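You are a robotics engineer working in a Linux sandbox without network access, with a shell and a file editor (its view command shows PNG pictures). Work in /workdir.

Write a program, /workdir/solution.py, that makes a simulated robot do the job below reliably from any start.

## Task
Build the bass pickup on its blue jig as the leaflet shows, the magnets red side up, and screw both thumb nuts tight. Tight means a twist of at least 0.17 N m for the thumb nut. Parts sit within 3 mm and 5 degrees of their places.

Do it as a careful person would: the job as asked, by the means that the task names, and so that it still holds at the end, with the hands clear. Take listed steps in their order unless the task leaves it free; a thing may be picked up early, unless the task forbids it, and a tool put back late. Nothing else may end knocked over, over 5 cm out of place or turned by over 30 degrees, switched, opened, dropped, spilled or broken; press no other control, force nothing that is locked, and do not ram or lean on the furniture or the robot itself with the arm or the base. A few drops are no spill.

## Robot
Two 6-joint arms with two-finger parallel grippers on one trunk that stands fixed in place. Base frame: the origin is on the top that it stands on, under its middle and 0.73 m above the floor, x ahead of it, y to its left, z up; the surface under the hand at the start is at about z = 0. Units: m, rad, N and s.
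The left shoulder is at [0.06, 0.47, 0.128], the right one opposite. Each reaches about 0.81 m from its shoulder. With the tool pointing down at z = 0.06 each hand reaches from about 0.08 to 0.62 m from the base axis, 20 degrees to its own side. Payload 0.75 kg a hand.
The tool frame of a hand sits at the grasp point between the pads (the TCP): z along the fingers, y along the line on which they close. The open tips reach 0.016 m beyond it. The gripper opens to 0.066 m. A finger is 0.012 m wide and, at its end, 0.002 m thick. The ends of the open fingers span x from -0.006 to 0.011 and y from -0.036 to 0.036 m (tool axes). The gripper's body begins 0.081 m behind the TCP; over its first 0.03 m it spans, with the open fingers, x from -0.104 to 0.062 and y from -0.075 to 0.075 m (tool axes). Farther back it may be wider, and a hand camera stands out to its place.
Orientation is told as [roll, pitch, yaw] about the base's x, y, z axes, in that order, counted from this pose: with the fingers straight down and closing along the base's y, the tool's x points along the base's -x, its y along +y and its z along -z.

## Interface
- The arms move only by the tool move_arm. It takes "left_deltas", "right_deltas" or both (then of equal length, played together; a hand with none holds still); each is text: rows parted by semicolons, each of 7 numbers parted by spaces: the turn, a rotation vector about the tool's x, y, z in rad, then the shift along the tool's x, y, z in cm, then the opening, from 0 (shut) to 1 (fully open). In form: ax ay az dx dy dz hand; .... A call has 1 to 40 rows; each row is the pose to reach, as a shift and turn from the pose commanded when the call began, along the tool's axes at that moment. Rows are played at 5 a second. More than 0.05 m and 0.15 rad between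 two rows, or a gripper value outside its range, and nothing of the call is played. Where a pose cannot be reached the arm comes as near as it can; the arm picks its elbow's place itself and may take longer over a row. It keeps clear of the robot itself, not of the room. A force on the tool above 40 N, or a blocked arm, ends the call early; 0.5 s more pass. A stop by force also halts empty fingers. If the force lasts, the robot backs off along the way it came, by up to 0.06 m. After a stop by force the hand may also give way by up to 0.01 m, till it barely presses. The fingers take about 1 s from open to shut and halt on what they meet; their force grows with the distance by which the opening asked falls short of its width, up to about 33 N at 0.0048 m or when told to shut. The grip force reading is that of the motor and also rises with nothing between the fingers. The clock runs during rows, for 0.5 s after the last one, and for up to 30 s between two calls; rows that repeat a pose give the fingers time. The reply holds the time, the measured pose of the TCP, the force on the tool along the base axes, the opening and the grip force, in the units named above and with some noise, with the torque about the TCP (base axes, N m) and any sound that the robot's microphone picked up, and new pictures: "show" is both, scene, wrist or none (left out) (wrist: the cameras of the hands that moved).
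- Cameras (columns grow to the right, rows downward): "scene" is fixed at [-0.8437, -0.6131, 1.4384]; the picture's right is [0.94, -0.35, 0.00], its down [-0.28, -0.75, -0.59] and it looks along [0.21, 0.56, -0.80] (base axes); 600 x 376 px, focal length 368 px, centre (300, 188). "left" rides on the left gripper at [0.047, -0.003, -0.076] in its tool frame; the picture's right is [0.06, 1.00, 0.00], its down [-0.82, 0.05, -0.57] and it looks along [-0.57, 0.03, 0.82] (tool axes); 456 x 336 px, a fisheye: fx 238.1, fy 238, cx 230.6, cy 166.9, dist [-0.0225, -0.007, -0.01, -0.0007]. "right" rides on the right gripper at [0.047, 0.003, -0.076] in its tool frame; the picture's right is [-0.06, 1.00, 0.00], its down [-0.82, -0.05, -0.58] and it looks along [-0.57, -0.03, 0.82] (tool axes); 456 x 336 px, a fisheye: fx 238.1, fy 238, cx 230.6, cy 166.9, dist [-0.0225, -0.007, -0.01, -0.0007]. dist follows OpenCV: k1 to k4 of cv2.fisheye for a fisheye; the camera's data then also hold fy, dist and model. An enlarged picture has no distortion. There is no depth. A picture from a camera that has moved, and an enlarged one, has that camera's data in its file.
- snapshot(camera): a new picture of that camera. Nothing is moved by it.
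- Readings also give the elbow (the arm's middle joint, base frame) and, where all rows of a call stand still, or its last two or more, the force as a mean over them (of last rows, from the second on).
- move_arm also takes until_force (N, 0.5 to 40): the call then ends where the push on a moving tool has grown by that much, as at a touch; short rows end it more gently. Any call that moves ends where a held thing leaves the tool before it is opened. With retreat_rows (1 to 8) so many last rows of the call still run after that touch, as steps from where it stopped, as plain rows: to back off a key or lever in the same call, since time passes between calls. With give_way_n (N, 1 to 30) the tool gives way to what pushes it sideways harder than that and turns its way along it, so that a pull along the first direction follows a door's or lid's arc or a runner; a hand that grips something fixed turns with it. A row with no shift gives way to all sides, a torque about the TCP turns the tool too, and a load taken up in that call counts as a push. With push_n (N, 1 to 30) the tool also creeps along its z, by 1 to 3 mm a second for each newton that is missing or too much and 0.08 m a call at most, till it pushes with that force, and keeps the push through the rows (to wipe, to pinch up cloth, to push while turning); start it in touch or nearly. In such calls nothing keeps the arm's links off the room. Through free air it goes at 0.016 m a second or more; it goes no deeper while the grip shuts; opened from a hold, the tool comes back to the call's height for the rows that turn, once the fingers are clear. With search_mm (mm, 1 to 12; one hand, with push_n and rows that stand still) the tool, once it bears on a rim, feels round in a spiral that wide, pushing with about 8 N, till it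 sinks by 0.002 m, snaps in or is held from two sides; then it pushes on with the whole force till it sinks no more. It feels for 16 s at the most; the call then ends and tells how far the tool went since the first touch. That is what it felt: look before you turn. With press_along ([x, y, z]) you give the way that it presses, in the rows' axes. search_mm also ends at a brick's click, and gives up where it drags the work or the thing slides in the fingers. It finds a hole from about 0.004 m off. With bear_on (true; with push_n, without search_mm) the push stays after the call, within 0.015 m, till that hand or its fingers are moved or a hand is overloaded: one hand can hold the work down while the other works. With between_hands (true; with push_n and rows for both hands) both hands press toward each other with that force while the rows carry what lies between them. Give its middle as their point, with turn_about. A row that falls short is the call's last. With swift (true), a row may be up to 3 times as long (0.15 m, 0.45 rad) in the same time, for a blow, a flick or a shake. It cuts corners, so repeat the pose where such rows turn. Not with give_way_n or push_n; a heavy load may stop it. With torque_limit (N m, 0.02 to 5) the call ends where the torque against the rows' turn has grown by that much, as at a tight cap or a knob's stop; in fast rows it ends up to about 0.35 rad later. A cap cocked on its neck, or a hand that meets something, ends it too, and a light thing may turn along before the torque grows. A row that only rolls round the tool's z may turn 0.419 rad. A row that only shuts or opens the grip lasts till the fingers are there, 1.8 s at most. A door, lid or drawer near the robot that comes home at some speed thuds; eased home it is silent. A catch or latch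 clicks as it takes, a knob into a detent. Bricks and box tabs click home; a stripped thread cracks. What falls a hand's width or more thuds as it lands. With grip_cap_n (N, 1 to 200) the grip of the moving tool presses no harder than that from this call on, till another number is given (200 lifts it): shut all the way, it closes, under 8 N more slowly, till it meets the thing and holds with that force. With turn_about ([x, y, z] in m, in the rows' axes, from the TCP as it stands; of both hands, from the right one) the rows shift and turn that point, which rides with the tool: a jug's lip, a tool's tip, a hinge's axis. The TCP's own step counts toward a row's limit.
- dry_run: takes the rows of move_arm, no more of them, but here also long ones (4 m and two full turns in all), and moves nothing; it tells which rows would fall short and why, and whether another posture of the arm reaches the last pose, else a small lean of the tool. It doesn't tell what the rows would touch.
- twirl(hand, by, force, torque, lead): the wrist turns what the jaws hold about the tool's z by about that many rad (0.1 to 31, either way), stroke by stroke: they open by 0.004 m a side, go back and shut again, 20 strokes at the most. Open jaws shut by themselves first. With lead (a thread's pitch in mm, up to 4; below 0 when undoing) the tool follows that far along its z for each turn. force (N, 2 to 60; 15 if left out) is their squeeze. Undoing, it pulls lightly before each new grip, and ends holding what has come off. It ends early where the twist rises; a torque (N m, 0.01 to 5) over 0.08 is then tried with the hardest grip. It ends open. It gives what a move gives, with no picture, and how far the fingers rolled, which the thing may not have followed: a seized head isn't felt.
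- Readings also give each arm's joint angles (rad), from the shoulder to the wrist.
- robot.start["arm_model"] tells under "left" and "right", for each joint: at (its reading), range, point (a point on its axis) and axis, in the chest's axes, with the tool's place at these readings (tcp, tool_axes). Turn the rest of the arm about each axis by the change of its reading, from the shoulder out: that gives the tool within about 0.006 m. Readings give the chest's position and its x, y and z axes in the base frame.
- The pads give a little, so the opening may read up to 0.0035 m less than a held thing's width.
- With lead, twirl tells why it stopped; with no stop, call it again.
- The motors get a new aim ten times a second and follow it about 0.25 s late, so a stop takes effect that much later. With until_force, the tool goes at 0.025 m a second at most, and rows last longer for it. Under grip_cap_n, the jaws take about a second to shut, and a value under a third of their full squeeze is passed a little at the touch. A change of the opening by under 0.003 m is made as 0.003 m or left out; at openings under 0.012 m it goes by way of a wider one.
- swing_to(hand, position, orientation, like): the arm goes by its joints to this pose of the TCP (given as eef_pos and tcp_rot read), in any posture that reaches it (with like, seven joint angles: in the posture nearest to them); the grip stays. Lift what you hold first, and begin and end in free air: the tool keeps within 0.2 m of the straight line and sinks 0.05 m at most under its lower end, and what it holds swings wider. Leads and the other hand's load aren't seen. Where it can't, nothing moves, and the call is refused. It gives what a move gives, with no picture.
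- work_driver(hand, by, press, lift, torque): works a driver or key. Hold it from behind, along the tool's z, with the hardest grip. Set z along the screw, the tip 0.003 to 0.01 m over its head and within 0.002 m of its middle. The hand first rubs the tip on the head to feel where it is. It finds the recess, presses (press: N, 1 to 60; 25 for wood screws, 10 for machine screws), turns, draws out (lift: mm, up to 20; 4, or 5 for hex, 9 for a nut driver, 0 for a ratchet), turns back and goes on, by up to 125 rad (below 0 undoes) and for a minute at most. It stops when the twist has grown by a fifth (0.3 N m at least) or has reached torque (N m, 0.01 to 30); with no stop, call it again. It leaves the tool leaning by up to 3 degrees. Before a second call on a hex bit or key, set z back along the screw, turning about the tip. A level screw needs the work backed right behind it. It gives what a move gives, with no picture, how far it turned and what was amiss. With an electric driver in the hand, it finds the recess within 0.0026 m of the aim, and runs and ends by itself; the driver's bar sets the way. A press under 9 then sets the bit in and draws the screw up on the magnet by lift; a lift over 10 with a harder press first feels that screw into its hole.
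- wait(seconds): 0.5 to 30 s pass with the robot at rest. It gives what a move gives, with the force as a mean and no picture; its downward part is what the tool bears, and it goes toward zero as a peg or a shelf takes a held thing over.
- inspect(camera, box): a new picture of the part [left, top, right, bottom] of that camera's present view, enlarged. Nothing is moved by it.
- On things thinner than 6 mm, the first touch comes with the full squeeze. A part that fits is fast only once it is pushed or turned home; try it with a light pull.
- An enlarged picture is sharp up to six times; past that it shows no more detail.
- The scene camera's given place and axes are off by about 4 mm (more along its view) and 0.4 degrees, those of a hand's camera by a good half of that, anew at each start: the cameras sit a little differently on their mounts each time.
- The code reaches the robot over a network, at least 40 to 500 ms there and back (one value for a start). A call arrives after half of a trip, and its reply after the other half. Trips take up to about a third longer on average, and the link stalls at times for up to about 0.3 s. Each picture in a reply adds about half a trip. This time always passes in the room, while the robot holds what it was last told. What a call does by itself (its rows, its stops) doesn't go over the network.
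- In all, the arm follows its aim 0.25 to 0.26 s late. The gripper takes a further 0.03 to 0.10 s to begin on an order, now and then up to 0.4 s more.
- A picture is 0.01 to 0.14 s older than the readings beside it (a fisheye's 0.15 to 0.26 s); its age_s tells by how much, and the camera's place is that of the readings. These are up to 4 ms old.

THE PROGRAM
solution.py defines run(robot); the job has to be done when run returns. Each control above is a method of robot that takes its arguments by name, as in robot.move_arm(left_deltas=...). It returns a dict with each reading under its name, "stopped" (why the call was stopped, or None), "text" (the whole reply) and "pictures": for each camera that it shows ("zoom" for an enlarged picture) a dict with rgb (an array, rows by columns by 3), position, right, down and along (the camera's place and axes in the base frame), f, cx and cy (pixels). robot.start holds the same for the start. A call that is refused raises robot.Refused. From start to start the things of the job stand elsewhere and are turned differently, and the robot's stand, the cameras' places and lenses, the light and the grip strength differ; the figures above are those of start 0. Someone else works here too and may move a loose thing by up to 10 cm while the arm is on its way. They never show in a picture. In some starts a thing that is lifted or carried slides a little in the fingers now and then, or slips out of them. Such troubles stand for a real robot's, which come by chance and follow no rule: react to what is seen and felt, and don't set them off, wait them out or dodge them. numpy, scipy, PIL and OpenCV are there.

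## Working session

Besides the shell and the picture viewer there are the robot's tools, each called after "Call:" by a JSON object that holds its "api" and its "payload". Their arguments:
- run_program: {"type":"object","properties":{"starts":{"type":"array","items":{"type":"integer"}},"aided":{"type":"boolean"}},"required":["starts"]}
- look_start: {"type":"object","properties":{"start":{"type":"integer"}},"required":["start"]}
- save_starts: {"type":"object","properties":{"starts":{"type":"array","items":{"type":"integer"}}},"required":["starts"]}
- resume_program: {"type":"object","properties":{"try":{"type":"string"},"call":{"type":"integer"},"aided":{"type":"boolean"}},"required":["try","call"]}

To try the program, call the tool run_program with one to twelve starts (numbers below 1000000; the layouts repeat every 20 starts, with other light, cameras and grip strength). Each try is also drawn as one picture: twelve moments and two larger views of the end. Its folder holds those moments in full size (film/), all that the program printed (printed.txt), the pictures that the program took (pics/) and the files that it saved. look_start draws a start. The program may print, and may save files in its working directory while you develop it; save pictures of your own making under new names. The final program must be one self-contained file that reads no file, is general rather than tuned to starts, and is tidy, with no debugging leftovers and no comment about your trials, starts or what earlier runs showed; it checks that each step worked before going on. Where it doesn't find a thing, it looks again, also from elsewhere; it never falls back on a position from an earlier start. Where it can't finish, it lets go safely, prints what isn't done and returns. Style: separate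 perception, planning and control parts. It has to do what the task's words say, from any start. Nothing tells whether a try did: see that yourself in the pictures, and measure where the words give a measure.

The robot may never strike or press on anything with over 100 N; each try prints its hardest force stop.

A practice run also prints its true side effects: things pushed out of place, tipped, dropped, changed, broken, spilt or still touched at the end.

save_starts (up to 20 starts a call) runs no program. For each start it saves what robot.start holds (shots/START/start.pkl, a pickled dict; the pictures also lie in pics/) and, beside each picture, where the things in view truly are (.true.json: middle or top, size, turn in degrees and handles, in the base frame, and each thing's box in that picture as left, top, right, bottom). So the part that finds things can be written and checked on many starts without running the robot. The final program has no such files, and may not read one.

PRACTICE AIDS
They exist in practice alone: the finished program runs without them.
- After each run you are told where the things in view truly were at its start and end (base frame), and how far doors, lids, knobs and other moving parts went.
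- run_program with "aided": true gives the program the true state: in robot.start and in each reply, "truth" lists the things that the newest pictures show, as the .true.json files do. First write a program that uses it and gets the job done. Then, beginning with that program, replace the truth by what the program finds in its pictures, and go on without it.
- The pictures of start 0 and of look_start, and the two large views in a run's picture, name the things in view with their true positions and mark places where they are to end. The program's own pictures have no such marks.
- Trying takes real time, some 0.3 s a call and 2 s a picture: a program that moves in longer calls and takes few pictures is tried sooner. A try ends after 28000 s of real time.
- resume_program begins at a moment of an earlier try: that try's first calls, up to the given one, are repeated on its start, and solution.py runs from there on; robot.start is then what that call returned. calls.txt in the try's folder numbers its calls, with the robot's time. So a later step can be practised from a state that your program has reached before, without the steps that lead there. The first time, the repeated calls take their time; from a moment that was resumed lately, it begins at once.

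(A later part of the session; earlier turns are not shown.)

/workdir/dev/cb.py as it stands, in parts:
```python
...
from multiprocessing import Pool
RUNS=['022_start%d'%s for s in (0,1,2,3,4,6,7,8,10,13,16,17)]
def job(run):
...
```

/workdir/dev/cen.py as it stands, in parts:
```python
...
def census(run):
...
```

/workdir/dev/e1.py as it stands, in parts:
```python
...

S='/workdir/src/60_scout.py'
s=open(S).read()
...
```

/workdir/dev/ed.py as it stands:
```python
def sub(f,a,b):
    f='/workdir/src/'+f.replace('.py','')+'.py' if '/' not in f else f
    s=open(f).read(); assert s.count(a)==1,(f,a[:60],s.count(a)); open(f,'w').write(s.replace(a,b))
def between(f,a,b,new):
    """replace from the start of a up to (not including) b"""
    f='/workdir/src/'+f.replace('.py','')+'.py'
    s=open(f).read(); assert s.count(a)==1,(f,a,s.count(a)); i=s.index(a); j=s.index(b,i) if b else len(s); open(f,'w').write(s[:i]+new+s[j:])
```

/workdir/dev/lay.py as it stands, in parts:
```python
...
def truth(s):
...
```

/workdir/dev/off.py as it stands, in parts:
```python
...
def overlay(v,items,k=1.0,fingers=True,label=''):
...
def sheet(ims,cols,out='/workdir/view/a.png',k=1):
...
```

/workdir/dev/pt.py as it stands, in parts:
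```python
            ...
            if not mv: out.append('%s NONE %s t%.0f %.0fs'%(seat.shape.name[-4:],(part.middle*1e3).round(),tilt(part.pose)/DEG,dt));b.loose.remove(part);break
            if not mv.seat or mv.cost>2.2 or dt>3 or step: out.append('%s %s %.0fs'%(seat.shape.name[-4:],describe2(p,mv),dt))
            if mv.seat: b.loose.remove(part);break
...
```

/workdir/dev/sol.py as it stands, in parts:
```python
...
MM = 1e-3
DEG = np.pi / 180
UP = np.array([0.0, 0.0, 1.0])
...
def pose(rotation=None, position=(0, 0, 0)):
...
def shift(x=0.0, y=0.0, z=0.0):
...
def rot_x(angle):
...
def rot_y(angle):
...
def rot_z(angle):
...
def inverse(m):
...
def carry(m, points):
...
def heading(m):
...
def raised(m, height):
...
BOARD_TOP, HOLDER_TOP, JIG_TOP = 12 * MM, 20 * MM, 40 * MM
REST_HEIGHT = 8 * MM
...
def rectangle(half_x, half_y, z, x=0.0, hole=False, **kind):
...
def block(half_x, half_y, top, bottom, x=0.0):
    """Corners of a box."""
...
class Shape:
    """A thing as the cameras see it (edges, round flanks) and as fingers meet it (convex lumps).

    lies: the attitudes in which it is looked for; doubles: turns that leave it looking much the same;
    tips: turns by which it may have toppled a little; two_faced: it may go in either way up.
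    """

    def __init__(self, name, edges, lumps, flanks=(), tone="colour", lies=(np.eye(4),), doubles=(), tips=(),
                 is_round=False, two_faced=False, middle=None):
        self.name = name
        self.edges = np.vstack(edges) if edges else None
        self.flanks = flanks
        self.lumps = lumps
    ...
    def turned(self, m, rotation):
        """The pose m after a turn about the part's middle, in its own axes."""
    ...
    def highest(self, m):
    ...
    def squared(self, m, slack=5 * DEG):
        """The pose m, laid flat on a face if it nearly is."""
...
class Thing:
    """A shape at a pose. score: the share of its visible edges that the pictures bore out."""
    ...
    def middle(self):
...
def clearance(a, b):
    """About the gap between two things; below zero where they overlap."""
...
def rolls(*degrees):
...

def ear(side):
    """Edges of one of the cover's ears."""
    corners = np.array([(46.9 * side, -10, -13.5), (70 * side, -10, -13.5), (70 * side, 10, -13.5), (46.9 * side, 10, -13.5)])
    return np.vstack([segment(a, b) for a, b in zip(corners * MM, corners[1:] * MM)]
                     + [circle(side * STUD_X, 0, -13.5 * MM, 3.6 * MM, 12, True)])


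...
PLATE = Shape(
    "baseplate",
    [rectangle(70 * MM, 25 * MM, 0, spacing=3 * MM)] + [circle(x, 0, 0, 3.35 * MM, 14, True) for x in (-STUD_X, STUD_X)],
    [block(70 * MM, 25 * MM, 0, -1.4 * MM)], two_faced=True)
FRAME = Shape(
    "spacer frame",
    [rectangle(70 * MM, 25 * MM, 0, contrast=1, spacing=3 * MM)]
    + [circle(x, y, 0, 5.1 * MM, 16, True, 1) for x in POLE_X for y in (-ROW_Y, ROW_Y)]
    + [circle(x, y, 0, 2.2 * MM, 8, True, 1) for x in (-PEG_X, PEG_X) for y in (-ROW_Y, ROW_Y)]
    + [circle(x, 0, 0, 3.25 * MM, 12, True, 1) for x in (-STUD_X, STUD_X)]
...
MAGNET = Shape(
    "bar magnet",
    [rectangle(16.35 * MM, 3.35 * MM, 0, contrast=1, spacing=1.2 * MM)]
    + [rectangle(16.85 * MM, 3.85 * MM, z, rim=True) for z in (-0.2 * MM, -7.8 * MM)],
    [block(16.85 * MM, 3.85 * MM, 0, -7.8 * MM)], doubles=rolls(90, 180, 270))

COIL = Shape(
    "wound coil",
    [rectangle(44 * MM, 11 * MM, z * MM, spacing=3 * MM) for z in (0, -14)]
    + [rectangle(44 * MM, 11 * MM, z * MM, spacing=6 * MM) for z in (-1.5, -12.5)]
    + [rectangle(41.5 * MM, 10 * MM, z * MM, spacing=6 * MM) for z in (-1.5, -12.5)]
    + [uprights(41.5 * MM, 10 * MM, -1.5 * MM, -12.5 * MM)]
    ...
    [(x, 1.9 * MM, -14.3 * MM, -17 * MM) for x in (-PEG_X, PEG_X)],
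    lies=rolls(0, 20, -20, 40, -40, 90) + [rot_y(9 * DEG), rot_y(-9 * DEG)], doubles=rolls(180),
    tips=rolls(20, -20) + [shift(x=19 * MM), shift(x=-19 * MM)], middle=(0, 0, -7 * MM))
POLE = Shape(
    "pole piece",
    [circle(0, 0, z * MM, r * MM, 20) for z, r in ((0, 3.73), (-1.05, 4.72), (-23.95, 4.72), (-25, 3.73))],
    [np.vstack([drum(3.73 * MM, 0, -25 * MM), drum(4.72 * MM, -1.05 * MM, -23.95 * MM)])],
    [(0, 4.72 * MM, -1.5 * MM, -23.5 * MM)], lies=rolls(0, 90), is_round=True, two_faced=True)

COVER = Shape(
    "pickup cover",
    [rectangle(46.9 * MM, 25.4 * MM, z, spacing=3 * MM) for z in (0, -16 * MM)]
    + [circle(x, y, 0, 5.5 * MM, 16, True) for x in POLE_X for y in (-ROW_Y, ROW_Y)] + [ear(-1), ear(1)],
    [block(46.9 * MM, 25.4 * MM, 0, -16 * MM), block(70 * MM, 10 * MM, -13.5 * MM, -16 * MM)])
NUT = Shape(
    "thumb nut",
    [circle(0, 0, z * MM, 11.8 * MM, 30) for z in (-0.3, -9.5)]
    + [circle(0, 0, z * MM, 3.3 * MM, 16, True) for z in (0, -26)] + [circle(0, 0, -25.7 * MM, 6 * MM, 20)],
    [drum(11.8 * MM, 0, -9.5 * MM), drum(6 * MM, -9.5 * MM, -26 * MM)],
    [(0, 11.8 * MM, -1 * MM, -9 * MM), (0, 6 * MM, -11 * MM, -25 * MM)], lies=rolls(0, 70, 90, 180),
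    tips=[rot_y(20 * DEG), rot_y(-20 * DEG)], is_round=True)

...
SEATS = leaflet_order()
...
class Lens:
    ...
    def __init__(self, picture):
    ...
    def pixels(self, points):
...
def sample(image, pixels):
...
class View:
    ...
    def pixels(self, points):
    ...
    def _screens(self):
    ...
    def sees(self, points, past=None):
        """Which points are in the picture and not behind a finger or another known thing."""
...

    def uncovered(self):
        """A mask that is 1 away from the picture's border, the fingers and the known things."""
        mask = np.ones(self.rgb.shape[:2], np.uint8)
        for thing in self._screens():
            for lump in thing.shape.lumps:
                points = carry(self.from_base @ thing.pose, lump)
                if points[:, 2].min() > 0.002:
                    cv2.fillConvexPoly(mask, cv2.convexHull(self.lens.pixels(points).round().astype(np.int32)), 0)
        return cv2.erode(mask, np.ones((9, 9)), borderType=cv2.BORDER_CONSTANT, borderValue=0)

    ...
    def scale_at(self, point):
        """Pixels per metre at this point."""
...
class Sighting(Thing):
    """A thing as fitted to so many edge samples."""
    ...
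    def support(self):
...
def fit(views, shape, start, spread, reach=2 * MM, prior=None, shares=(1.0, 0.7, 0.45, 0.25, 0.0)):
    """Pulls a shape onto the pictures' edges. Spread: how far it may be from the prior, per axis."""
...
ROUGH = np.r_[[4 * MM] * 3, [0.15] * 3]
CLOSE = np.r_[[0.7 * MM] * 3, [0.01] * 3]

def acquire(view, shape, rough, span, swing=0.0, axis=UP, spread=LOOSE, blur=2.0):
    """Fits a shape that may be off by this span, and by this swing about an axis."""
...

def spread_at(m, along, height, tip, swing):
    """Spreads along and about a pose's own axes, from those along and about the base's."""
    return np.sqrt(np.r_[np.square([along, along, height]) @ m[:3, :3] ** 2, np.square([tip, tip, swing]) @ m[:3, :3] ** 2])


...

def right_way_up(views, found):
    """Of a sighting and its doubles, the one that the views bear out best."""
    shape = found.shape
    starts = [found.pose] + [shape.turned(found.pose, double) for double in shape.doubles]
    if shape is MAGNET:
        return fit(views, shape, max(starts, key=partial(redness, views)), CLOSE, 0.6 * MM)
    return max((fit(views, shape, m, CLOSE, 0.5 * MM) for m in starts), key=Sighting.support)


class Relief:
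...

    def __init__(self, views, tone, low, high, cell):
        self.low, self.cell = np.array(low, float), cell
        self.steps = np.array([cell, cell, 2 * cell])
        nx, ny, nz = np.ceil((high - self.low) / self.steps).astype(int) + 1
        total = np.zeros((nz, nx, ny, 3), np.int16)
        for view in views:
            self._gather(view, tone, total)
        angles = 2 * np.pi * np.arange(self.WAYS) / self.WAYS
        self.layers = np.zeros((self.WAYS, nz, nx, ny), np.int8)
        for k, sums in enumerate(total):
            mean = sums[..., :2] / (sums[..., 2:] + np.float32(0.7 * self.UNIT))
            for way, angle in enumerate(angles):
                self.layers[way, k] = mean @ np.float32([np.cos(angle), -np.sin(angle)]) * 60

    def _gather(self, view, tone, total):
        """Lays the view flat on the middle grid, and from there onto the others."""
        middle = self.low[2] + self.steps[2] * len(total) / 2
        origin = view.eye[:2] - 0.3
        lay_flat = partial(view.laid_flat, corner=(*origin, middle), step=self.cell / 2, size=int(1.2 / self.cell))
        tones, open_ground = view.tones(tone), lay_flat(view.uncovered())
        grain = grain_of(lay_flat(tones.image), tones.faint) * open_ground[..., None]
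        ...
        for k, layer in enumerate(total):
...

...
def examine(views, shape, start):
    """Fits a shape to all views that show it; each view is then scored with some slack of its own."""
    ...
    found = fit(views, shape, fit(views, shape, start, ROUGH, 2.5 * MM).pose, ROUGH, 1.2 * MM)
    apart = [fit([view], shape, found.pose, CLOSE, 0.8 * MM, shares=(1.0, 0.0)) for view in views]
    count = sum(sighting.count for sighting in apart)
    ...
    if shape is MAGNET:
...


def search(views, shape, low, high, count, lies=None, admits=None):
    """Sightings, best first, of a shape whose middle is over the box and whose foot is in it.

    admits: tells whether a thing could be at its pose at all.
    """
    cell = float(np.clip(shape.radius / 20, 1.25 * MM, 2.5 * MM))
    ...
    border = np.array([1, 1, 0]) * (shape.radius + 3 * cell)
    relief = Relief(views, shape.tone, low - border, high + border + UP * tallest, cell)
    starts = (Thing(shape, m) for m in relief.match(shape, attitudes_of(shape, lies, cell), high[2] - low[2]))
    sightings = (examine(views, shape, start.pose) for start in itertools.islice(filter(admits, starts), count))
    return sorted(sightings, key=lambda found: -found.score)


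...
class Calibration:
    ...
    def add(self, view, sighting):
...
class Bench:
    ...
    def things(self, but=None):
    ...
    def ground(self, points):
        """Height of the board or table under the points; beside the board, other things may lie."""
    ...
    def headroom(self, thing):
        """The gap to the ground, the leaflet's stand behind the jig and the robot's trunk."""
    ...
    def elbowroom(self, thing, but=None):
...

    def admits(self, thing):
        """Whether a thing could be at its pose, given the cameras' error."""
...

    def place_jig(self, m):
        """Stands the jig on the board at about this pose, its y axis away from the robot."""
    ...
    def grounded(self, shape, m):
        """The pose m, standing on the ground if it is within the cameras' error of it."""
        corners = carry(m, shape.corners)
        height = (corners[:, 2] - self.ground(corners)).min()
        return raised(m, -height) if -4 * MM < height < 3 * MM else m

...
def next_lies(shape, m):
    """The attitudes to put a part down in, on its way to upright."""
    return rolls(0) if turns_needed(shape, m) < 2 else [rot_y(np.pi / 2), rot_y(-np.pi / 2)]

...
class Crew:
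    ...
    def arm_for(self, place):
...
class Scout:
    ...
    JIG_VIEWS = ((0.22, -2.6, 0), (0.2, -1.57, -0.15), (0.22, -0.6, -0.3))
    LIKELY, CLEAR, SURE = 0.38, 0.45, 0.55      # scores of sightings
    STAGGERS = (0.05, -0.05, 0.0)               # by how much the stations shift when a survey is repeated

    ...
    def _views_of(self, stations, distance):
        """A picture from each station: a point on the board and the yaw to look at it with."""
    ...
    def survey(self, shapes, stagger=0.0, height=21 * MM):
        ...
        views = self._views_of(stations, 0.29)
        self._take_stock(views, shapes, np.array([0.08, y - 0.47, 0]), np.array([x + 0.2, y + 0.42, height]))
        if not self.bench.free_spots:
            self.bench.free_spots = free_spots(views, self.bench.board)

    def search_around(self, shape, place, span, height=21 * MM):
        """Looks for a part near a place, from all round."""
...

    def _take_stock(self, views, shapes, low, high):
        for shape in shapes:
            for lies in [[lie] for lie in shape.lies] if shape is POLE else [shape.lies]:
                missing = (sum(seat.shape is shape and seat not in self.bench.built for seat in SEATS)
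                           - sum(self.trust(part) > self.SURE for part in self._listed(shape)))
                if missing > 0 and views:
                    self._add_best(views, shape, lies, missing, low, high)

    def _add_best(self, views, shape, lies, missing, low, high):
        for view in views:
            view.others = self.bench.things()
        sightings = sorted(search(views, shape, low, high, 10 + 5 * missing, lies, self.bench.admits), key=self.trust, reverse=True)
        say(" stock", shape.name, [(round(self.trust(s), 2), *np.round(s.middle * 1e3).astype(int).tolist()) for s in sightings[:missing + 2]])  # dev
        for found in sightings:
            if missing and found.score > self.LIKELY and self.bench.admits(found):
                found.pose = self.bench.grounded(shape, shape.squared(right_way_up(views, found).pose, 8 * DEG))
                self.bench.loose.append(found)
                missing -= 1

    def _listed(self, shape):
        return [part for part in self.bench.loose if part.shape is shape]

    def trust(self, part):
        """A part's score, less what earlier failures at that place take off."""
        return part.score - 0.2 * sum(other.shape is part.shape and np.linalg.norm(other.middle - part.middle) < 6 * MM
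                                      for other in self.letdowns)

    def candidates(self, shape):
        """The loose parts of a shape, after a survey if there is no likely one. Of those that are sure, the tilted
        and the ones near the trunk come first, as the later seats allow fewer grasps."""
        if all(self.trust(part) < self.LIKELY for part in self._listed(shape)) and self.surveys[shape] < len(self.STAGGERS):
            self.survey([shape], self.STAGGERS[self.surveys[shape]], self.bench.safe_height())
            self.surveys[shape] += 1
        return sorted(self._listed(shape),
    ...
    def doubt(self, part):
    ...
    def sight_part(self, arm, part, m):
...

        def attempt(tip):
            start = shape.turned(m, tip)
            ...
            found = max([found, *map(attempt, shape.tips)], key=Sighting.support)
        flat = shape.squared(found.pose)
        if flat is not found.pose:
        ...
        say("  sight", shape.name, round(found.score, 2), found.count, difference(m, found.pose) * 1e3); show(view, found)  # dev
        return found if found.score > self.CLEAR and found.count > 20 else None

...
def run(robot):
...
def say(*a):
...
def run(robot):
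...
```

View /workdir/view/a.png

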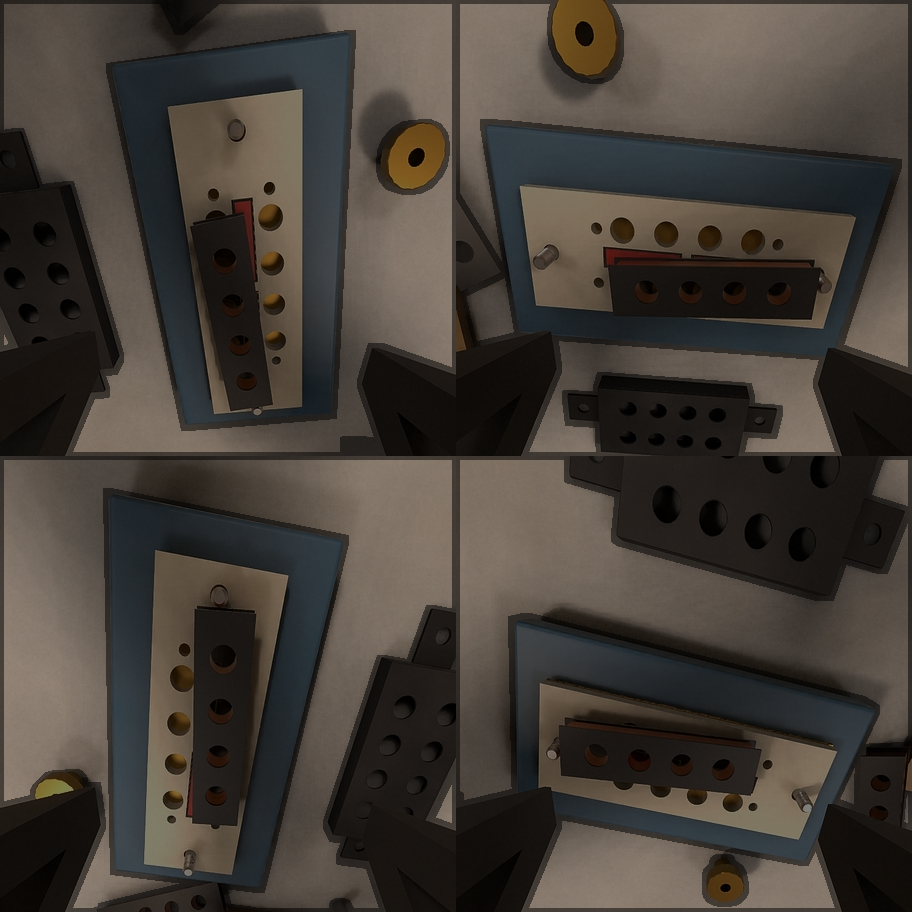

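```bash
cd /workdir/dev; grep -l yellow *.py; cat b.py; cat lay.py | head -40; cat off.py
```

```text
from rv import *
import re,sol
sol.say=lambda *a:None
for run in ('016_start5','016_start8','015_start5'):
    d=min(glob.glob('/workdir/runs/'+run+'*'),key=len);V=views(run);ST=pickle.load(open(d+'/states.pkl','rb'))
    class R: start=LOG(d)[0][2]
    b=Builder(R)
    for l in open(d+'/dev.txt'):
        m=re.match(r'\[(\d+) \d+s\]\s+seated',l)
        if not m: continue
        n=int(m[1]);v=V[n];st=ST[max(k for k in ST if k<=n)];restore(b,st);k=st['built'];seat=SEATS[k];v.linkage.errors=st['arms'][v.side=='right']['errors']
        jig=v.found[0][1]@inverse(seat.guide.offset if seat.guide else np.eye(4));o=''
        for j,q in enumerate(SEATS):
            if q.shape is not seat.shape: continue
            b.bench.built=SEATS[:k+1]+[q]*(j>k)
            f=b.scout._sight_seated(v,q,jig)
            if f.count>12: o+=' %s%d:%.2f/%d/%.1f%s'%('F' if j<=k else 'e',j,f.score,f.count,f.pose[2,3]*1e3,'*' if b.scout._bear_out([f],q) else '+' if b.scout._bear_out([f,f],q) else '')
        print(run[-3:],n,seat.shape.name[-4:],o)
import json,glob,pickle
def truth(s):
    T={}
    for c in ('scene','left','right'):
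        for t in json.load(open(f'/workdir/shots/{s}/pics/000_{c}.true.json'))['things']: T[(t['name'],tuple(t.get('centre',t.get('top',[0]))))]=t
    return list(T.values())
if __name__=='__main__':
    for s in range(20):
        T=truth(s);cnt={}
        for t in T: cnt[t['name']]=cnt.get(t['name'],0)+1
        odd=[(t['name'][-4:],t['centre'],t['yaw'],t['tilt'],t['foot_top_z']) for t in T if t['name'] in('wound coil','pole piece','thumb nut','pickup cover') and (t['tilt']>3 or t['foot_top_z'][0]<0.009 or t['foot_top_z'][0]>0.014)]
        print(s,[cnt.get(k,0) for k in('wound coil','pole piece','thumb nut','pickup cover')],str(odd).replace('0.','.').replace(', ',' '))
    print(sorted({t['name'] for s in range(20) for t in truth(s)}))
import sys,pickle,glob; sys.path.insert(0,'/workdir/dev')
from sol import *
np.set_printoptions(linewidth=200,suppress=True,precision=2)
def truth_of(things,name): return [t for t in things if t['name']==name]
def top_pose(t): return shift(t['centre'][0], t['centre'][1], t['foot_top_z'][1]) @ rot_z(t['yaw'] * DEG)
def LOG(d):
    f=open(d+'/log.pkl','rb');out=[]
    while True:
        try: e=pickle.load(f)
        except Exception: return out
        if isinstance(e,list): return e
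        out.append(e)
def load(run):
    """views with tags from a recorded run"""
    log=pickle.load(open(f'/workdir/runs/{run}/log.pkl','rb'));st=log[0][2]
    class R: start=st
    arms={s:Arm(R,s) for s in('left','right')};V=[];tag=None;n=0;mk={}
    for name,kw,r in log[1:]:
        if name=='mark': tag=kw['tag'];mk=kw;continue
        n+=1
        if 'left_eef_pos' in r:
            for a in arms.values(): a.read(r)
        if name in('inspect','snapshot') and kw['camera']!='scene':
            a=arms[kw['camera']];pic=list(r['pictures'].values())[0]
            v=View(pic,a.linkage,a.q.copy(),a.width);v.tag=tag;v.side=a.side;v.truth=r.get('truth');v.n=n;v.mark=mk;V.append(v)
    return st,arms,V
def overlay(v,items,k=1.0,fingers=True,label=''):
    im=np.ascontiguousarray(cv2.resize(v.rgb,None,fx=k,fy=k,interpolation=cv2.INTER_CUBIC))
    for c,(sh,m) in zip(itertools.cycle([(0,255,0),(255,0,255),(0,255,255),(255,255,0)]),items):
        e=v.edges_of(sh,m)
        for p in (v.pixels(carry(m,e[:,:3]))+0.5)*k:
            x,y=int(p[0]),int(p[1]); im[y:y+1+(k>1.4),x:x+1+(k>1.4)]=c
    im=np.ascontiguousarray(im[::-1,::-1]); cv2.putText(im,str(label),(3,12),0,0.42,(0,255,0),1); return im
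def sheet(ims,cols,out='/workdir/view/a.png',k=1):
    h=max(i.shape[0] for i in ims);w=max(i.shape[1] for i in ims);rows=-(-len(ims)//cols);M=np.zeros((rows*h,min(cols,len(ims))*w,3),np.uint8)
    for n,i in enumerate(ims): M[n//cols*h:n//cols*h+i.shape[0],n%cols*w:n%cols*w+i.shape[1]]=i
    if k!=1: M=cv2.resize(M,None,fx=k,fy=k,interpolation=cv2.INTER_AREA)
    cv2.imwrite(out,M[...,::-1])
def ortho(v,z,x0,x1,y0,y1,res=0.25*MM):
    X,Y=np.meshgrid(np.arange(x1,x0,-res),np.arange(y1,y0,-res),indexing='ij')
    px=v.pixels(np.dstack([X,Y,np.full_like(X,z)]));im=sample(v.rgb,px);im[~v.lens.holds(px)]=0;return im
```

```bash
cd /workdir/dev; cat > a.py <<'EOF'
from lay import truth
import numpy as np
X=[]
for s in range(20):
    T=truth(s);fy=[t for t in T if t['name']=='spacer frame'][0]['centre'][1]-0.205
    for t in T:
        if t['name'] in('wound coil','pole piece','thumb nut','pickup cover','bar magnet','baseplate'): X.append((t['name'],t['centre'][0],t['centre'][1]-fy))
for n in sorted({x[0] for x in X}):
    a=np.array([x[1:] for x in X if x[0]==n]);print(n,len(a),a.min(0).round(3),a.max(0).round(3))
print(sorted({t['name'] for s in range(20) for t in truth(s)}))
EOF
python3 a.py
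```

```text
bar magnet 40 [0.388 0.17 ] [0.388 0.24 ]
baseplate 20 [0.23  0.205] [0.23  0.205]
pickup cover 20 [ 0.375 -0.301] [0.474 0.322]
pole piece 156 [ 0.14 -0.37] [0.496 0.189]
thumb nut 24 [ 0.122 -0.099] [0.248 0.121]
wound coil 40 [ 0.141 -0.35 ] [0.497 0.129]
['bar magnet', 'baseplate', 'pickup cover', 'pole piece', 'spacer frame', 'thumb nut', 'wound coil']
```

```bash
cd /workdir/dev; cat > e.py <<'EOF'
from ed import *
# --- parts
sub('10_parts','''    [rectangle(16.35 * MM, 3.35 * MM, 0, contrast=1, spacing=1.2 * MM)]
    + [rectangle(16.85 * MM, 3.85 * MM, z, rim=True) for z in (-0.2 * MM, -7.8 * MM)],
    [block(16.85 * MM, 3.85 * MM, 0, -7.8 * MM)], doubles=rolls(90, 180, 270))''',
'''    [rectangle(16.35 * MM, 3.385 * MM, 0, contrast=1, spacing=1.2 * MM)]
    + [rectangle(16.8 * MM, 3.87 * MM, z, rim=True) for z in (-0.2 * MM, -7.8 * MM)],
    [block(16.85 * MM, 3.85 * MM, 0, -7.8 * MM)], doubles=rolls(90, 180, 270), tips=pitches(13, -13))''')
sub('10_parts','''def ear(side):''','''def pitches(*degrees):
    return [rot_y(angle * DEG) for angle in degrees]


def ear(side):''')
sub('10_parts','[rot_y(9 * DEG), rot_y(-9 * DEG)]','pitches(9, -9)')
sub('10_parts','tips=[rot_y(20 * DEG), rot_y(-20 * DEG)]','tips=pitches(20, -20)')
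sub('10_parts','tips: turns by which it may have toppled a little;','tips: small topplings and shifts that a first fit may miss;')
sub('40_plan','[rot_y(np.pi / 2), rot_y(-np.pi / 2)]','pitches(90, -90)')
# --- vision
sub('20_vision','''    def uncovered(self):
        """A mask that is 1 away from the picture's border, the fingers and the known things."""
        mask = np.ones(self.rgb.shape[:2], np.uint8)
        for thing in self._screens():
            for lump in thing.shape.lumps:
                points = carry(self.from_base @ thing.pose, lump)
                if points[:, 2].min() > 0.002:''','''    def uncovered(self, but=()):
        """A mask that is 1 away from the picture's border, the fingers and the known things."""
        mask = np.ones(self.rgb.shape[:2], np.uint8)
        for thing in self._screens():
            for lump in thing.shape.lumps:
                points = carry(self.from_base @ thing.pose, lump)
                if thing not in but and points[:, 2].min() > 0.002:''')
sub('20_vision','''def spread_at(m,''','''def best_attempt(attempt, shape, m):
    """The sighting that an attempt gives from the pose m; while that is poor, also from the shape's tips."""
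    found = attempt(m)
    for _ in range(2):
        if found.score > 0.8:
            break
        before = found
        found = max([found] + [attempt(shape.turned(m, tip)) for tip in shape.tips], key=Sighting.support)
        if found is before:
            break
        m = found.pose
    return found


def spread_at(m,''')
sub('20_vision','''def right_way_up(''','''def yellowness(views, thing):
    """How much yellower than its surroundings a thing shows, as wood does and steel does not."""
    shape, contrasts = thing.shape, []
    for view in views:
        inside, around = (carry(thing.pose, shape.middle + scale * (shape.corners - shape.middle)) for scale in (0.5, 2.5))
        if view.sees(inside).all():
            colours = np.log(sample(view.rgb, view.pixels(np.array([inside, around]))) + 4.0)
            contrasts.append(np.median(colours[..., 1] - colours[..., 2], axis=1) @ (1, -1))
    return np.median(contrasts) if contrasts else 0.0


def right_way_up(''')
# --- search
sub('25_search','def __init__(self, views, tone, low, high, cell):','def __init__(self, views, tone, low, high, cell, supports):')
sub('25_search','self._gather(view, tone, total)','self._gather(view, tone, total, supports)')
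sub('25_search','def _gather(self, view, tone, total):','def _gather(self, view, tone, total, supports):')
sub('25_search','lay_flat(view.uncovered())','lay_flat(view.uncovered(but=supports))')
sub('25_search','[:200]]','[:400]]')
sub('25_search','CLOSE, 0.8 * MM, shares=(1.0, 0.0))','SLACK, 1.8 * MM, shares=(1.0, 0.5, 0.0))')
sub('20_vision','''CLOSE = np.r_''','''SLACK = np.r_[[1.5 * MM] * 3, [0.01] * 3]
CLOSE = np.r_''')
sub('25_search','lies=None, admits=None):','lies=None, admits=None, supports=()):')
sub('25_search','''    admits: tells whether a thing could be at its pose at all.
''','''    admits: tells whether a thing could be at its pose at all; supports: known things that it may lie on.
''')
sub('25_search','high + border + UP * tallest, cell)','high + border + UP * tallest, cell, supports)')
# --- bench
between('40_plan','    def admits(self, thing):','    def place_jig','''    def altitude(self, shape, m):
        corners = carry(m, shape.corners)
        return (corners[:, 2] - self.ground(corners)).min()

    def admits(self, thing):
        """Whether a thing could be at its pose, given the cameras' error; it may stick in a built part's holes."""
        top = thing.shape.highest(thing.pose)
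        holed = [seat for seat in self.built
                 if seat.shape is not thing.shape and seat.shape.highest(self.jig @ seat.offset) < top - 2 * MM]
        return (self.headroom(Thing(thing.shape, shift(x=-8 * MM) @ thing.pose)) > -7 * MM
                and carry(inverse(self.board), thing.middle)[1] < 0.186
                and all(clearance(thing, other) > -2.5 * MM for other in self.stack(but=holed) + self.fixed + self.loose))

    def floats(self, thing):
        """Whether neither the ground, nor a wooden rest, nor a known thing bears the thing up."""
        rest = REST_HEIGHT * (thing.shape in (PLATE, FRAME, MAGNET))
        return self.altitude(thing.shape, thing.pose) > rest + 4 * MM and self.elbowroom(thing) > 3 * MM

''')
sub('40_plan','''        corners = carry(m, shape.corners)
        height = (corners[:, 2] - self.ground(corners)).min()
        return raised(m, -height) if -4 * MM < height < 3 * MM else m''','''        height = self.altitude(shape, m)
        return raised(m, -height) if -5 * MM < height < 3.5 * MM else m''')
# --- scout
between('60_scout','    def _take_stock(','    def _listed(','''    def _take_stock(self, views, shapes, low, high):
        for shape in shapes:
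            for lies in [[lie] for lie in shape.lies] if shape is POLE else [shape.lies]:
                if self._missing(shape) > 0 and views:
                    self._add_best(views, shape, lies, low, high)

    def _add_best(self, views, shape, lies, low, high):
        """Lists the best sightings of a shape, with a few to spare while some are unsure."""
        stack = self.bench.stack()
        for view in views:
            view.others = stack + self.bench.fixed + self.bench.loose
        missing = self._missing(shape)
        sightings = search(views, shape, low, high, 10 + 6 * missing, lies, self.bench.admits, stack * bool(high[2] > JIG_TOP))
        sightings = sorted((replace(s, score=s.score - self._oddness(views, s)) for s in sightings), key=self.trust, reverse=True)
        say(" stock", shape.name, [(round(self.trust(s), 2), *np.round(s.middle * 1e3).astype(int).tolist()) for s in sightings[:missing + 3]])  # dev
        most = len(self.bench.loose) + missing + missing // 3
        for found in sightings:
            if len(self.bench.loose) < most and self._missing(shape) > 0 and found.score > self.LIKELY and self.bench.admits(found):
                found.pose = self.bench.grounded(shape, shape.squared(right_way_up(views, found).pose, 8 * DEG))
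                self.bench.loose.append(found)

    def _oddness(self, views, found):
        """What comes off the score of a sighting that floats, or that may be one of the wooden rests."""
        wooden = found.shape in (POLE, MAGNET) and found.score > self.LIKELY and yellowness(views, found) > 0.2
        toppled = found.shape is POLE and abs(found.pose[2, 2]) < 0.7
        return 0.15 * self.bench.floats(found) + 0.3 * wooden + 0.08 * toppled

    def _missing(self, shape):
        """How many parts of a shape are neither built in nor surely found."""
        return (sum(seat.shape is shape and seat not in self.bench.built for seat in SEATS)
                - sum(self.trust(part) > self.SURE for part in self._listed(shape)))

''')
between('60_scout','        def attempt(tip):','        flat = shape.squared(found.pose)','''        def attempt(start):
            return acquire(view, shape, start, 7 * MM, swing, spread=spread_at(start, 6 * MM, 3 * MM, 0.08, 0.1), blur=3.0)

        found = best_attempt(attempt, shape, m)
''')
sub('60_scout','return found if found.score > self.CLEAR and found.count > 20 else None','return found if found.score > self.SURE and found.count > 20 else None')
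EOF
python3 e.py; cd ..; python3 build.py; cd dev; cat > cs.py <<'EOF'
"""full census offline on recorded surveys"""
from cen import *
import sol,sys
from multiprocessing import Pool
RUNS=sys.argv[1:] or ['022_start%d'%s for s in (0,1,2,3,4,6,7,8,10,13,16,17)]
def job(run):
    sol.say=lambda *a:None
    b,V,T=census(run);t=time.time();b.bench.loose=[]
    x,y=b.bench.board[:2,3]
    b.scout._take_stock(V,[FRAME, COVER, PLATE, COIL, MAGNET, NUT, POLE],np.array([0.08,y-0.47,0]),np.array([x+0.2,y+0.42,21*MM]))
    o='%s %.0fs '%(run[4:],time.time()-t);hit=set()
    for p in b.bench.loose:
        c=[(np.linalg.norm(p.middle[:2]-t['at'][:2]),k) for k,t in enumerate(T) if t['name']==p.shape.name];e,k=min(c) if c else (1,-1)
        if e<0.006: hit.add(k)
        o+=' %s%.0f%s%s'%(p.shape.name.split()[-1][:2],p.score*100,'' if e<0.006 else '!'+str(np.round(p.middle*1e3).astype(int).tolist()).replace(' ',''),'L' if abs(p.pose[2,2])<.7 else '')
    return o+' MISSED '+str([(t['name'],np.round(t['at']*1e3)) for k,t in enumerate(T) if k not in hit])
if __name__=='__main__':
    for o in Pool(2).imap(job,RUNS): print(o,flush=True)
EOF
time python3 cs.py
```

```text
start0 29s  fr95 co88 ba91 co88 co65 ma100 ma99 nu83 nu81![190,110,25] pi82 pi80 pi79 pi77 pi77 pi75 pi73 pi72 MISSED []
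start1 34s  fr87 co72 ba88 co79 co60 ma96 ma95 nu75 nu71![119,47,13] pi64 pi61 pi59 pi58 pi57 pi55 pi54 pi47![167,-126,14] pi46![165,-245,25] pi46![476,-298,25] pi54![245,171,17]L pi40![314,171,17]L MISSED [('pole piece', array([ 158., -238.,    5.]))]
start2 28s  fr98 co91 ba93 co88 co63L ma104 ma101 nu83 nu83 pi78 pi76 pi76 pi74![421,-36,25] pi73 pi71 pi70 pi65 MISSED []
start3 34s  fr91 co80 ba91 co79 co54 ma101 ma100 nu75 nu71![135,-78,13] pi66 pi63 pi62 pi58 pi55 pi54 pi52 pi48![468,-192,25] pi47![355,-368,25] pi46![337,266,25] pi60![399,226,17]L pi57![230,120,17]L pi51![253,120,17]L pi45![341,118,17]L MISSED [('pole piece', array([ 466., -184.,   25.]))]
start4 31s  fr98 co88 ba93 co84 co70 ma104 ma101 nu81![144,2,13] nu78 pi72 pi70 pi67 pi65 pi65 pi60 pi60 pi54 pi48![156,-12,13] pi46![187,-188,25] pi48![247,170,12]L MISSED []
start6 33s  fr92 co85 ba90 co85 co84 ma98 ma94 nu75![240,27,25] nu71L pi67 pi65 pi64 pi63 pi62 pi59 pi56 pi54 pi52![170,-159,25] pi50![165,113,28] pi39![248,309,10]L MISSED []
start7 27s  fr94 co85 ba92 co91 co87 ma99 ma98 nu82![184,-23,25] nu77 pi80 pi76 pi76 pi73 pi72 pi70 pi70 pi56 MISSED []
start8 26s  fr92 co86 ba90 co85 co53![183,-135,20] ma98 ma90 nu79![130,45,13] nu77 pi79![369,-319,25] pi76![257,-217,25] pi76![314,-208,25] pi71![423,-285,25] pi70 pi65![455,-309,25] pi62![431,-257,25] pi62 MISSED [('wound coil', array([ 179., -121.,   18.])), ('pole piece', array([ 378., -319.,   25.])), ('pole piece', array([ 438., -256.,   25.])), ('pole piece', array([ 264., -220.,   25.])), ('pole piece', array([ 320., -209.,   25.])), ('pole piece', array([ 464., -307.,   25.])), ('pole piece', array([ 431., -284.,   25.]))]
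start10 29s  fr96 co89 ba93 co89 co68 ma103 ma100 nu80 nu79 pi74 pi73 pi71 pi68 pi68 pi67 pi67 pi58![484,41,25] MISSED []
start13 32s  fr94 co87 ba92 co75 co51L ma102 ma98 nu80 nu73![206,-62,25] pi69 pi66 pi64 pi61 pi56 pi55 pi55 pi49 pi45![493,-155,25] pi40![474,-267,25] pi45![390,-10,11]L MISSED []
start16 27s  fr89 co82 ba92 co65 co58 ma100 ma96 nu74 nu67![182,-56,25] pi72 pi71 pi66 pi63 pi63 pi61 pi60 pi59 MISSED []
start17 30s  fr98 co87 ba93 co77 co64 ma100 ma99 nu83 nu67![142,-43,13] pi66 pi66 pi60 pi60 pi55 pi55 pi51 pi46![160,-36,30] pi41![131,81,13] pi40 pi39![326,-47,17]L MISSED []
real	3m10.708s
user	5m55.197s
sys	0m4.319s
```

```bash
cd /workdir/dev; cat > e.py <<'EOF'
from ed import *
sub('20_vision','''        if view.sees(inside).all():
            colours = np.log(sample(view.rgb, view.pixels(np.array([inside, around]))) + 4.0)
            contrasts.append(np.median(colours[..., 1] - colours[..., 2], axis=1) @ (1, -1))''','''        seen = view.sees(inside) & view.sees(around)
        if seen.sum() > 8:
            colours = np.log(sample(view.rgb, view.pixels(np.array([inside[seen], around[seen]]))) + 4.0)
            contrasts.append(np.median(colours[..., 1] - colours[..., 2], axis=1) @ (1, -1))''')
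EOF
python3 e.py; cd ..; python3 build.py; cd dev; cat > a.py <<'EOF'
from cen import *
b,V,T=census('022_start1')
b.bench.loose=[t for t in b.bench.loose if t.shape is not POLE]
for v in V: v.others=b.bench.things()
print([t for t in T if t['name']=='pole piece' and t['centre'][2]<0.008])
for c in ((.158,-.238),(.245,.171),(.314,.171)):
  S=search(V,POLE,np.r_[np.array(c)-.02,0],np.r_[np.array(c)+.02,.021],4,POLE.lies[1:],b.bench.admits)
  for s in S[:3]: print(round(s.score,2),s.count,s.middle*1e3,heading(s.pose)/DEG,round(yellowness(V,s),2),b.bench.floats(s))
  if c[0]<.2: best=S[0]
ims=[]
for v in V:
    p=v.pixels(best.middle)
    if v.sees(best.middle[None])[0]:
        im=overlay(v,[(POLE,best.pose)],3)[::-1,::-1];x,y=(p*3).astype(int);ims.append(np.pad(im,((120,120),(120,120),(0,0)))[y:y+240,x:x+240])
sheet(ims,4)
EOF
python3 a.py
```

```text
[{'name': 'pole piece', 'centre': [0.157, -0.238, 0.005], 'size': [0.01, 0.01, 0.025], 'yaw': 88.0, 'tilt': 90, 'foot_top_z': [-0.002, 0.011], 'box': [119, -58, 142, -38], 'at': array([ 0.16, -0.24,  0.01])}]
0.44 360 [ 158.8  -239.33    7.26] 98.77175438654083 -0.12 False
0.4 353 [ 157.67 -230.22    8.61] 88.20198788732385 0.12 False
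0.3 325 [ 159.05 -250.78    3.88] 87.62491886311945 0.15 False
0.48 153 [244.04 185.23   9.58] 84.02602754824143 0.52 False
0.38 185 [245.9  189.34  10.16] 84.58691725587812 0.43 False
0.37 312 [254.04 178.4   12.38] 168.05605391466216 0.06 False
0.49 238 [306.4  168.38  13.6 ] 87.26848369048045 -0.01 False
0.48 208 [330.1  168.08  12.86] 91.60656732513388 -0.01 False
0.48 164 [312.51 171.31  17.32] 90.4235213483664 0.04 False
```

View /workdir/view/a.png

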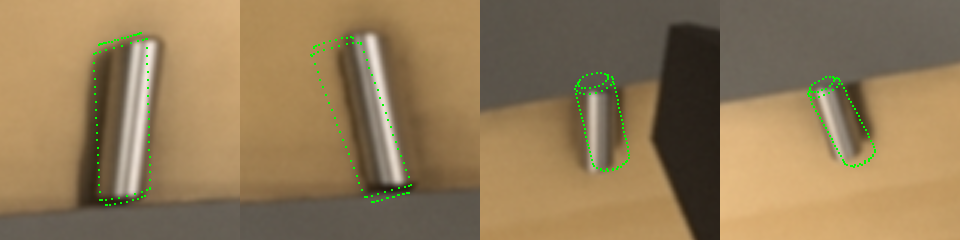

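```bash
cd /workdir/dev; cat > a.py <<'EOF'
from cen import *
b,V,T=census('022_start1')
b.bench.loose=[t for t in b.bench.loose if t.shape is not POLE]
for v in V: v.others=b.bench.things()
R=[]
for dx in (-3,-1.5,0,1.5,3):
  for dy in (-3,-1.5,0,1.5,3):
   for yaw in (88,):
    m=shift(.158+dx*MM,-.238+dy*MM,.0048)@rot_z(yaw*DEG)@rot_x(np.pi/2)@shift(*-POLE.middle)
    s=examine(V,POLE,m);R.append(s)
R.sort(key=lambda s:-s.score)
for s in R[::2]: print(round(s.score,2),s.count,s.middle*1e3,heading(s.pose)/DEG,s.pose[2,2])
best=R[0]
ims=[]
for v in V:
    p=v.pixels(best.middle)
    if v.sees(best.middle[None])[0]:
        f=fit([v],POLE,best.pose,SLACK,1.8*MM,shares=(1,.5,0));print(v.n,f.score,f.count,v.scale_at(best.middle)*1e-3)
        im=overlay(v,[(POLE,f.pose)],3)[::-1,::-1];x,y=(p*3).astype(int);ims.append(np.pad(im,((120,120),(120,120),(0,0)))[y:y+240,x:x+240])
sheet(ims,4)
EOF
python3 a.py
```

```text
0.62 363 [ 157.51 -236.58    3.  ] 87.48436264147615 0.0665282615762079
0.56 356 [ 159.75 -236.7     3.09] 87.74213771269986 0.025036513114991416
0.56 356 [ 159.2  -236.66    3.2 ] 87.75068173824094 0.025722572754879273
0.55 361 [ 156.52 -237.28    5.72] 87.40736229076627 0.04625299083464641
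0.54 363 [ 159.31 -241.34    4.46] 88.7713437307897 0.07152043829382967
0.53 360 [ 156.34 -241.3     4.19] 88.00868590868099 0.038738507002845236
0.5 362 [ 158.39 -233.87    4.28] 88.09241868207764 0.05977361671150189
0.5 362 [ 155.05 -241.17    4.51] 88.56673115065058 0.04590818801405555
0.48 360 [ 158.04 -239.05    5.19] 87.92428928027358 0.023194755315680014
0.47 346 [ 155.09 -234.87    8.39] 86.5859907141572 -0.031325531595615734
0.47 361 [ 155.71 -238.56    3.47] 87.68325131480029 0.043177805882352774
0.44 362 [ 156.41 -238.88    4.65] 86.64535027742374 0.08772153599015818
0.36 348 [ 160.62 -239.16    5.12] 87.48767366858502 0.006913269817669718
50 0.7214335002172968 90 1.7278434260621267
56 0.6762896137784824 91 1.704294328580752
59 0.5420032063352735 90 1.2655755536082194
65 0.6727786714236652 92 1.193196597190374
```

View /workdir/view/a.png

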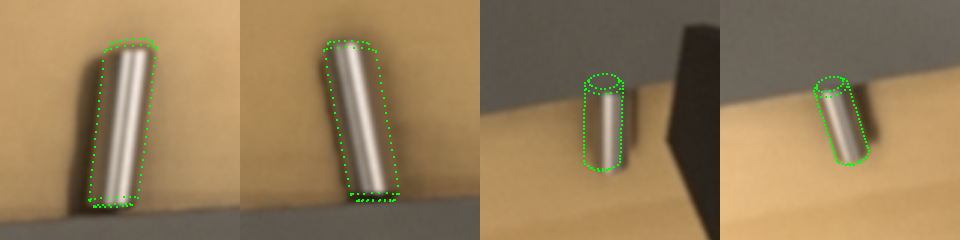

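```bash
cd /workdir/dev; cat > e.py <<'EOF'
from ed import *
sub('10_parts','lies=rolls(0, 90), is_round=True, two_faced=True)','lies=rolls(0, 90), tips=rolls(8, -8) + pitches(8, -8),\n    is_round=True, two_faced=True)')
between('20_vision','def best_attempt(','def spread_at(','''def best_attempt(attempt, shape, m):
    """The sighting that an attempt gives from the pose m; while that is poor, a clearly better one from the shape's tips."""
    found = attempt(m)
    for _ in range(2):
        others = [attempt(shape.turned(m, tip)) for tip in shape.tips if found.score < 0.8]
        best = max(others, key=Sighting.support, default=found)
        if best.support() <= found.support() + 0.04 * found.count:
            break
        found, m = best, best.pose
    return found


''')
sub('25_search','''    sightings = (examine(views, shape, start.pose) for start in itertools.islice(filter(admits, starts), count))
    return sorted(sightings, key=lambda found: -found.score)''','''    attempt, rank = partial(examine, views, shape), partial(sorted, key=lambda found: -found.score)
    sightings = rank(attempt(start.pose) for start in itertools.islice(filter(admits, starts), count))
    return rank([max(found, best_attempt(attempt, shape, found.pose), key=Sighting.support) for found in sightings[:3]] + sightings[3:])''')
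sub('60_scout','    LIKELY, CLEAR, SURE = 0.38, 0.45, 0.55      # scores of sightings\n    STAGGERS = (0.05, -0.05, 0.0)               # by',
 '    FAINT, LIKELY, CLEAR, SURE, PLAIN = 0.33, 0.38, 0.45, 0.55, 0.64    # scores of sightings\n    STAGGERS = (0.05, -0.05, 0.0)   # by')
between('60_scout','    def search_around(','    def _oddness(','''    def _views_around(self, place, span, height):
        """Views of a place from all round, and the corners of the box to search in them."""
        side = -np.sign(self.crew.arm_for(place).linkage.shoulder[1])
        views = self._views_of([(place[:2], side * yaw) for yaw in (-1.4, 0, 1.5, 3.0)], 0.15 + 1.2 * span)
        return views, np.r_[place[:2] - span, 0], np.r_[place[:2] + span, height]

    def search_around(self, shape, place, span, height=21 * MM):
        self._take_stock(shape, *self._views_around(place, span, height))

    def _take_stock(self, shape, views, low, high):
        """Lists the missing parts of a shape that the views show; what is not plain gets a closer look first."""
        for lies in [[lie] for lie in shape.lies] if shape is POLE else [shape.lies]:
            missing = self._missing(shape)
            if missing <= 0:
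                return
            sightings = self._sightings(shape, lies, 10 + 6 * missing, views, low, high)
            for found in itertools.islice(filter(self.bench.admits, sightings), missing + 3):
                if found.score < self.PLAIN:
                    self.doubt(found)
                    closer = self._sightings(shape, lies, 6, *self._views_around(found.middle, max(0.02, 0.6 * shape.radius), high[2]))
                    found = max(filter(self.bench.admits, closer), key=lambda s: s.score, default=None)
                if found and found.score > self.CLEAR:
                    self.bench.loose.append(found)
                if self._missing(shape) <= 0:
                    return

    def _sightings(self, shape, lies, count, views, low, high):
        """What may be parts of a shape in the box, the most trusted first."""
        stack = self.bench.stack()
        for view in views:
            view.others = stack + self.bench.fixed + self.bench.loose
        sightings = search(views, shape, low, high, count, lies, self.bench.admits, stack if high[2] > JIG_TOP else [])
        sightings = [found for found in sightings if found.score > self.FAINT]
        for found in sightings:
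            found.score -= self._oddness(views, found)
            found.pose = self.bench.grounded(shape, shape.squared(right_way_up(views, found).pose, 8 * DEG))
        say(" stock", shape.name, len(views), [(round(s.score, 2), *np.round(s.middle * 1e3).astype(int).tolist()) for s in sorted(sightings, key=self.trust, reverse=True)[:count // 6 + 2]])  # dev
        return sorted((found for found in sightings if found.score > self.FAINT), key=self.trust, reverse=True)

''')
between('60_scout','    def _oddness(','    def _missing(','''    def _oddness(self, views, found):
        """What comes off the score of a sighting that floats, or that may be one of the wooden rests."""
        return 0.15 * self.bench.floats(found) + 0.3 * (found.shape in (POLE, MAGNET) and yellowness(views, found) > 0.2)

''')
sub('60_scout','''        self._take_stock(views, shapes, np.array([0.08, y - 0.47, 0]), np.array([x + 0.2, y + 0.42, height]))
''','''        for shape in shapes:
            self._take_stock(shape, views, np.array([0.08, y - 0.47, 0]), np.array([x + 0.2, y + 0.42, height]))
''')
sub('60_scout','''                    self.doubt(found)
                    closer = self._sightings(shape, lies, 6, *self._views_around(found.middle, max(0.02, 0.6 * shape.radius), high[2]))
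                    found = max(filter(self.bench.admits, closer), key=lambda s: s.score, default=None)
                if found and found.score > self.CLEAR:
                    self.bench.loose.append(found)
                if self._missing(shape) <= 0:
                    return
''','''                    found = self._look_closer(found, lies, high[2])
                if found:
                    self.bench.loose.append(found)
                if self._missing(shape) <= 0:
                    return

    def _look_closer(self, found, lies, height):
        """A sighting as views from close by bear it out, or None."""
        shape = found.shape
        closer = self._sightings(shape, lies, 6, *self._views_around(found.middle, max(0.02, 0.6 * shape.radius), height))
        best = next((other for other in closer if other.score > self.CLEAR and self.bench.admits(other)), None)
        if best is None:
            self.doubt(found)
        return best
''')
EOF
python3 e.py; cd ..; python3 build.py; cd dev; cat > cs.py <<'EOF'
"""full census offline on recorded surveys (closer looks answered by the truth)"""
from cen import *
import sol,sys
from multiprocessing import Pool
RUNS=sys.argv[1:] or ['022_start%d'%s for s in (0,1,2,3,4,6,7,8,10,13,16,17)]
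def job(run):
    sol.say=lambda *a:None
    b,V,T=census(run);t=time.time();b.bench.loose=[];looks=[]
    x,y=b.bench.board[:2,3]
    def near(p):
        c=[(np.linalg.norm(p.middle[:2]-t['at'][:2]),k) for k,t in enumerate(T) if t['name']==p.shape.name];return min(c) if c else (1,-1)
    def closer(p,lies,h):
        ok=near(p)[0]<0.015 or (p.shape is NUT) or p.score>0.57 and abs(p.pose[2,2])>.7
        looks.append('%s%.0f%s%s'%(p.shape.name.split()[-1][:2],p.score*100,'L'*int(abs(p.pose[2,2])<.7),'' if ok else '!'+str(np.round(p.middle*1e3).astype(int).tolist()).replace(' ','')))
        return replace(p,score=0.7) if ok else None
    b.scout._look_closer=closer
    for sh in [FRAME, COVER, PLATE, COIL, MAGNET, NUT, POLE]: b.scout._take_stock(sh,V,np.array([0.08,y-0.47,0]),np.array([x+0.2,y+0.42,21*MM]))
    hit={near(p)[1] for p in b.bench.loose if near(p)[0]<0.012}
    return '%s %.0fs '%(run[4:],time.time()-t)+' '.join(looks)+' coils '+str([round(near(p)[0]*1e3) for p in b.bench.loose if p.shape is COIL])+' MISSED '+str([(t['name'],np.round(t['at']*1e3)) for k,t in enumerate(T) if k not in hit])
if __name__=='__main__':
    for o in Pool(2).imap(job,RUNS): print(o,flush=True)
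EOF
time python3 cs.py
```

```text
start0 36s  coils [2, 5] MISSED []
start1 36s pi61 pi59 pi58 pi57 pi55 pi54 pi46 coils [2, 1] MISSED []
start2 35s  coils [1, 2] MISSED []
start3 38s co58 pi63 pi58 pi55 pi54 pi52 pi48 coils [1, 1] MISSED []
start4 34s pi60 pi60 pi54 coils [2, 1] MISSED []
start6 35s pi64 pi63 pi62 pi59 pi56 pi54 coils [2, 3] MISSED []
start7 35s pi56 coils [1, 1] MISSED []
start8 35s co53 pi62 pi62 coils [6, 15] MISSED [('wound coil', array([ 179., -121.,   18.]))]
start10 36s pi58 coils [4, 3] MISSED []
start13 39s co51L pi64 pi61 pi56 pi55 pi55 pi49 coils [1, 3] MISSED []
start16 38s co58 pi63 pi63 pi61 pi60 pi59 coils [1, 3] MISSED []
start17 34s pi60 pi60 pi55 pi55 pi51 pi46![160,-36,30] pi41![131,81,13] pi40 coils [0, 1] MISSED []
real	3m37.870s
user	7m5.076s
sys	0m4.201s
```

```bash
cd /workdir/dev; cat > a.py <<'EOF'
import glob,re,collections,numpy as np
D=collections.defaultdict(list)
for f in sorted(glob.glob('/workdir/runs/022_start*/dev.txt')):
    last=None;sh=None
    for l in open(f):
        m=re.search(r'MOVE (\w+ ?\w*) \d',l)
        if m: sh=m[1];last=None
        m=re.search(r'   in ([-\d.]+) ([-\d.]+) ([-\d.]+)',l)
        if m: last=[float(x) for x in m.groups()]
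        if last and ('seated' in l or '  nut ' in l): D[sh].append(last[2]);last=None
for k,v in D.items(): print(k,len(v),np.round(np.sort(v)[::-1][:10],1),np.median(v))
EOF
python3 a.py
```

```text
baseplate 12 [1.  0.9 0.9 0.7 0.7 0.7 0.6 0.5 0.4 0.4] 0.63
spacer frame 12 [1.7 1.6 1.6 1.  0.8 0.7 0.7 0.6 0.6 0.4] 0.67
bar magnet 25 [4.3 1.6 1.4 1.3 1.3 1.3 1.1 1.  1.  1. ] 0.76
wound coil 20 [10.8  9.5  1.5  1.4  1.3  1.2  1.2  0.9  0.8  0.8] 0.76
pole piece 51 [6.4 3.4 3.  2.7 2.5 2.3 2.1 1.8 1.8 1.7] 0.93
pickup cover 4 [3.1 1.8 1.5 0.9] 1.675
thumb nut 7 [1.  0.8 0.6 0.6 0.4 0.3 0. ] 0.64
```

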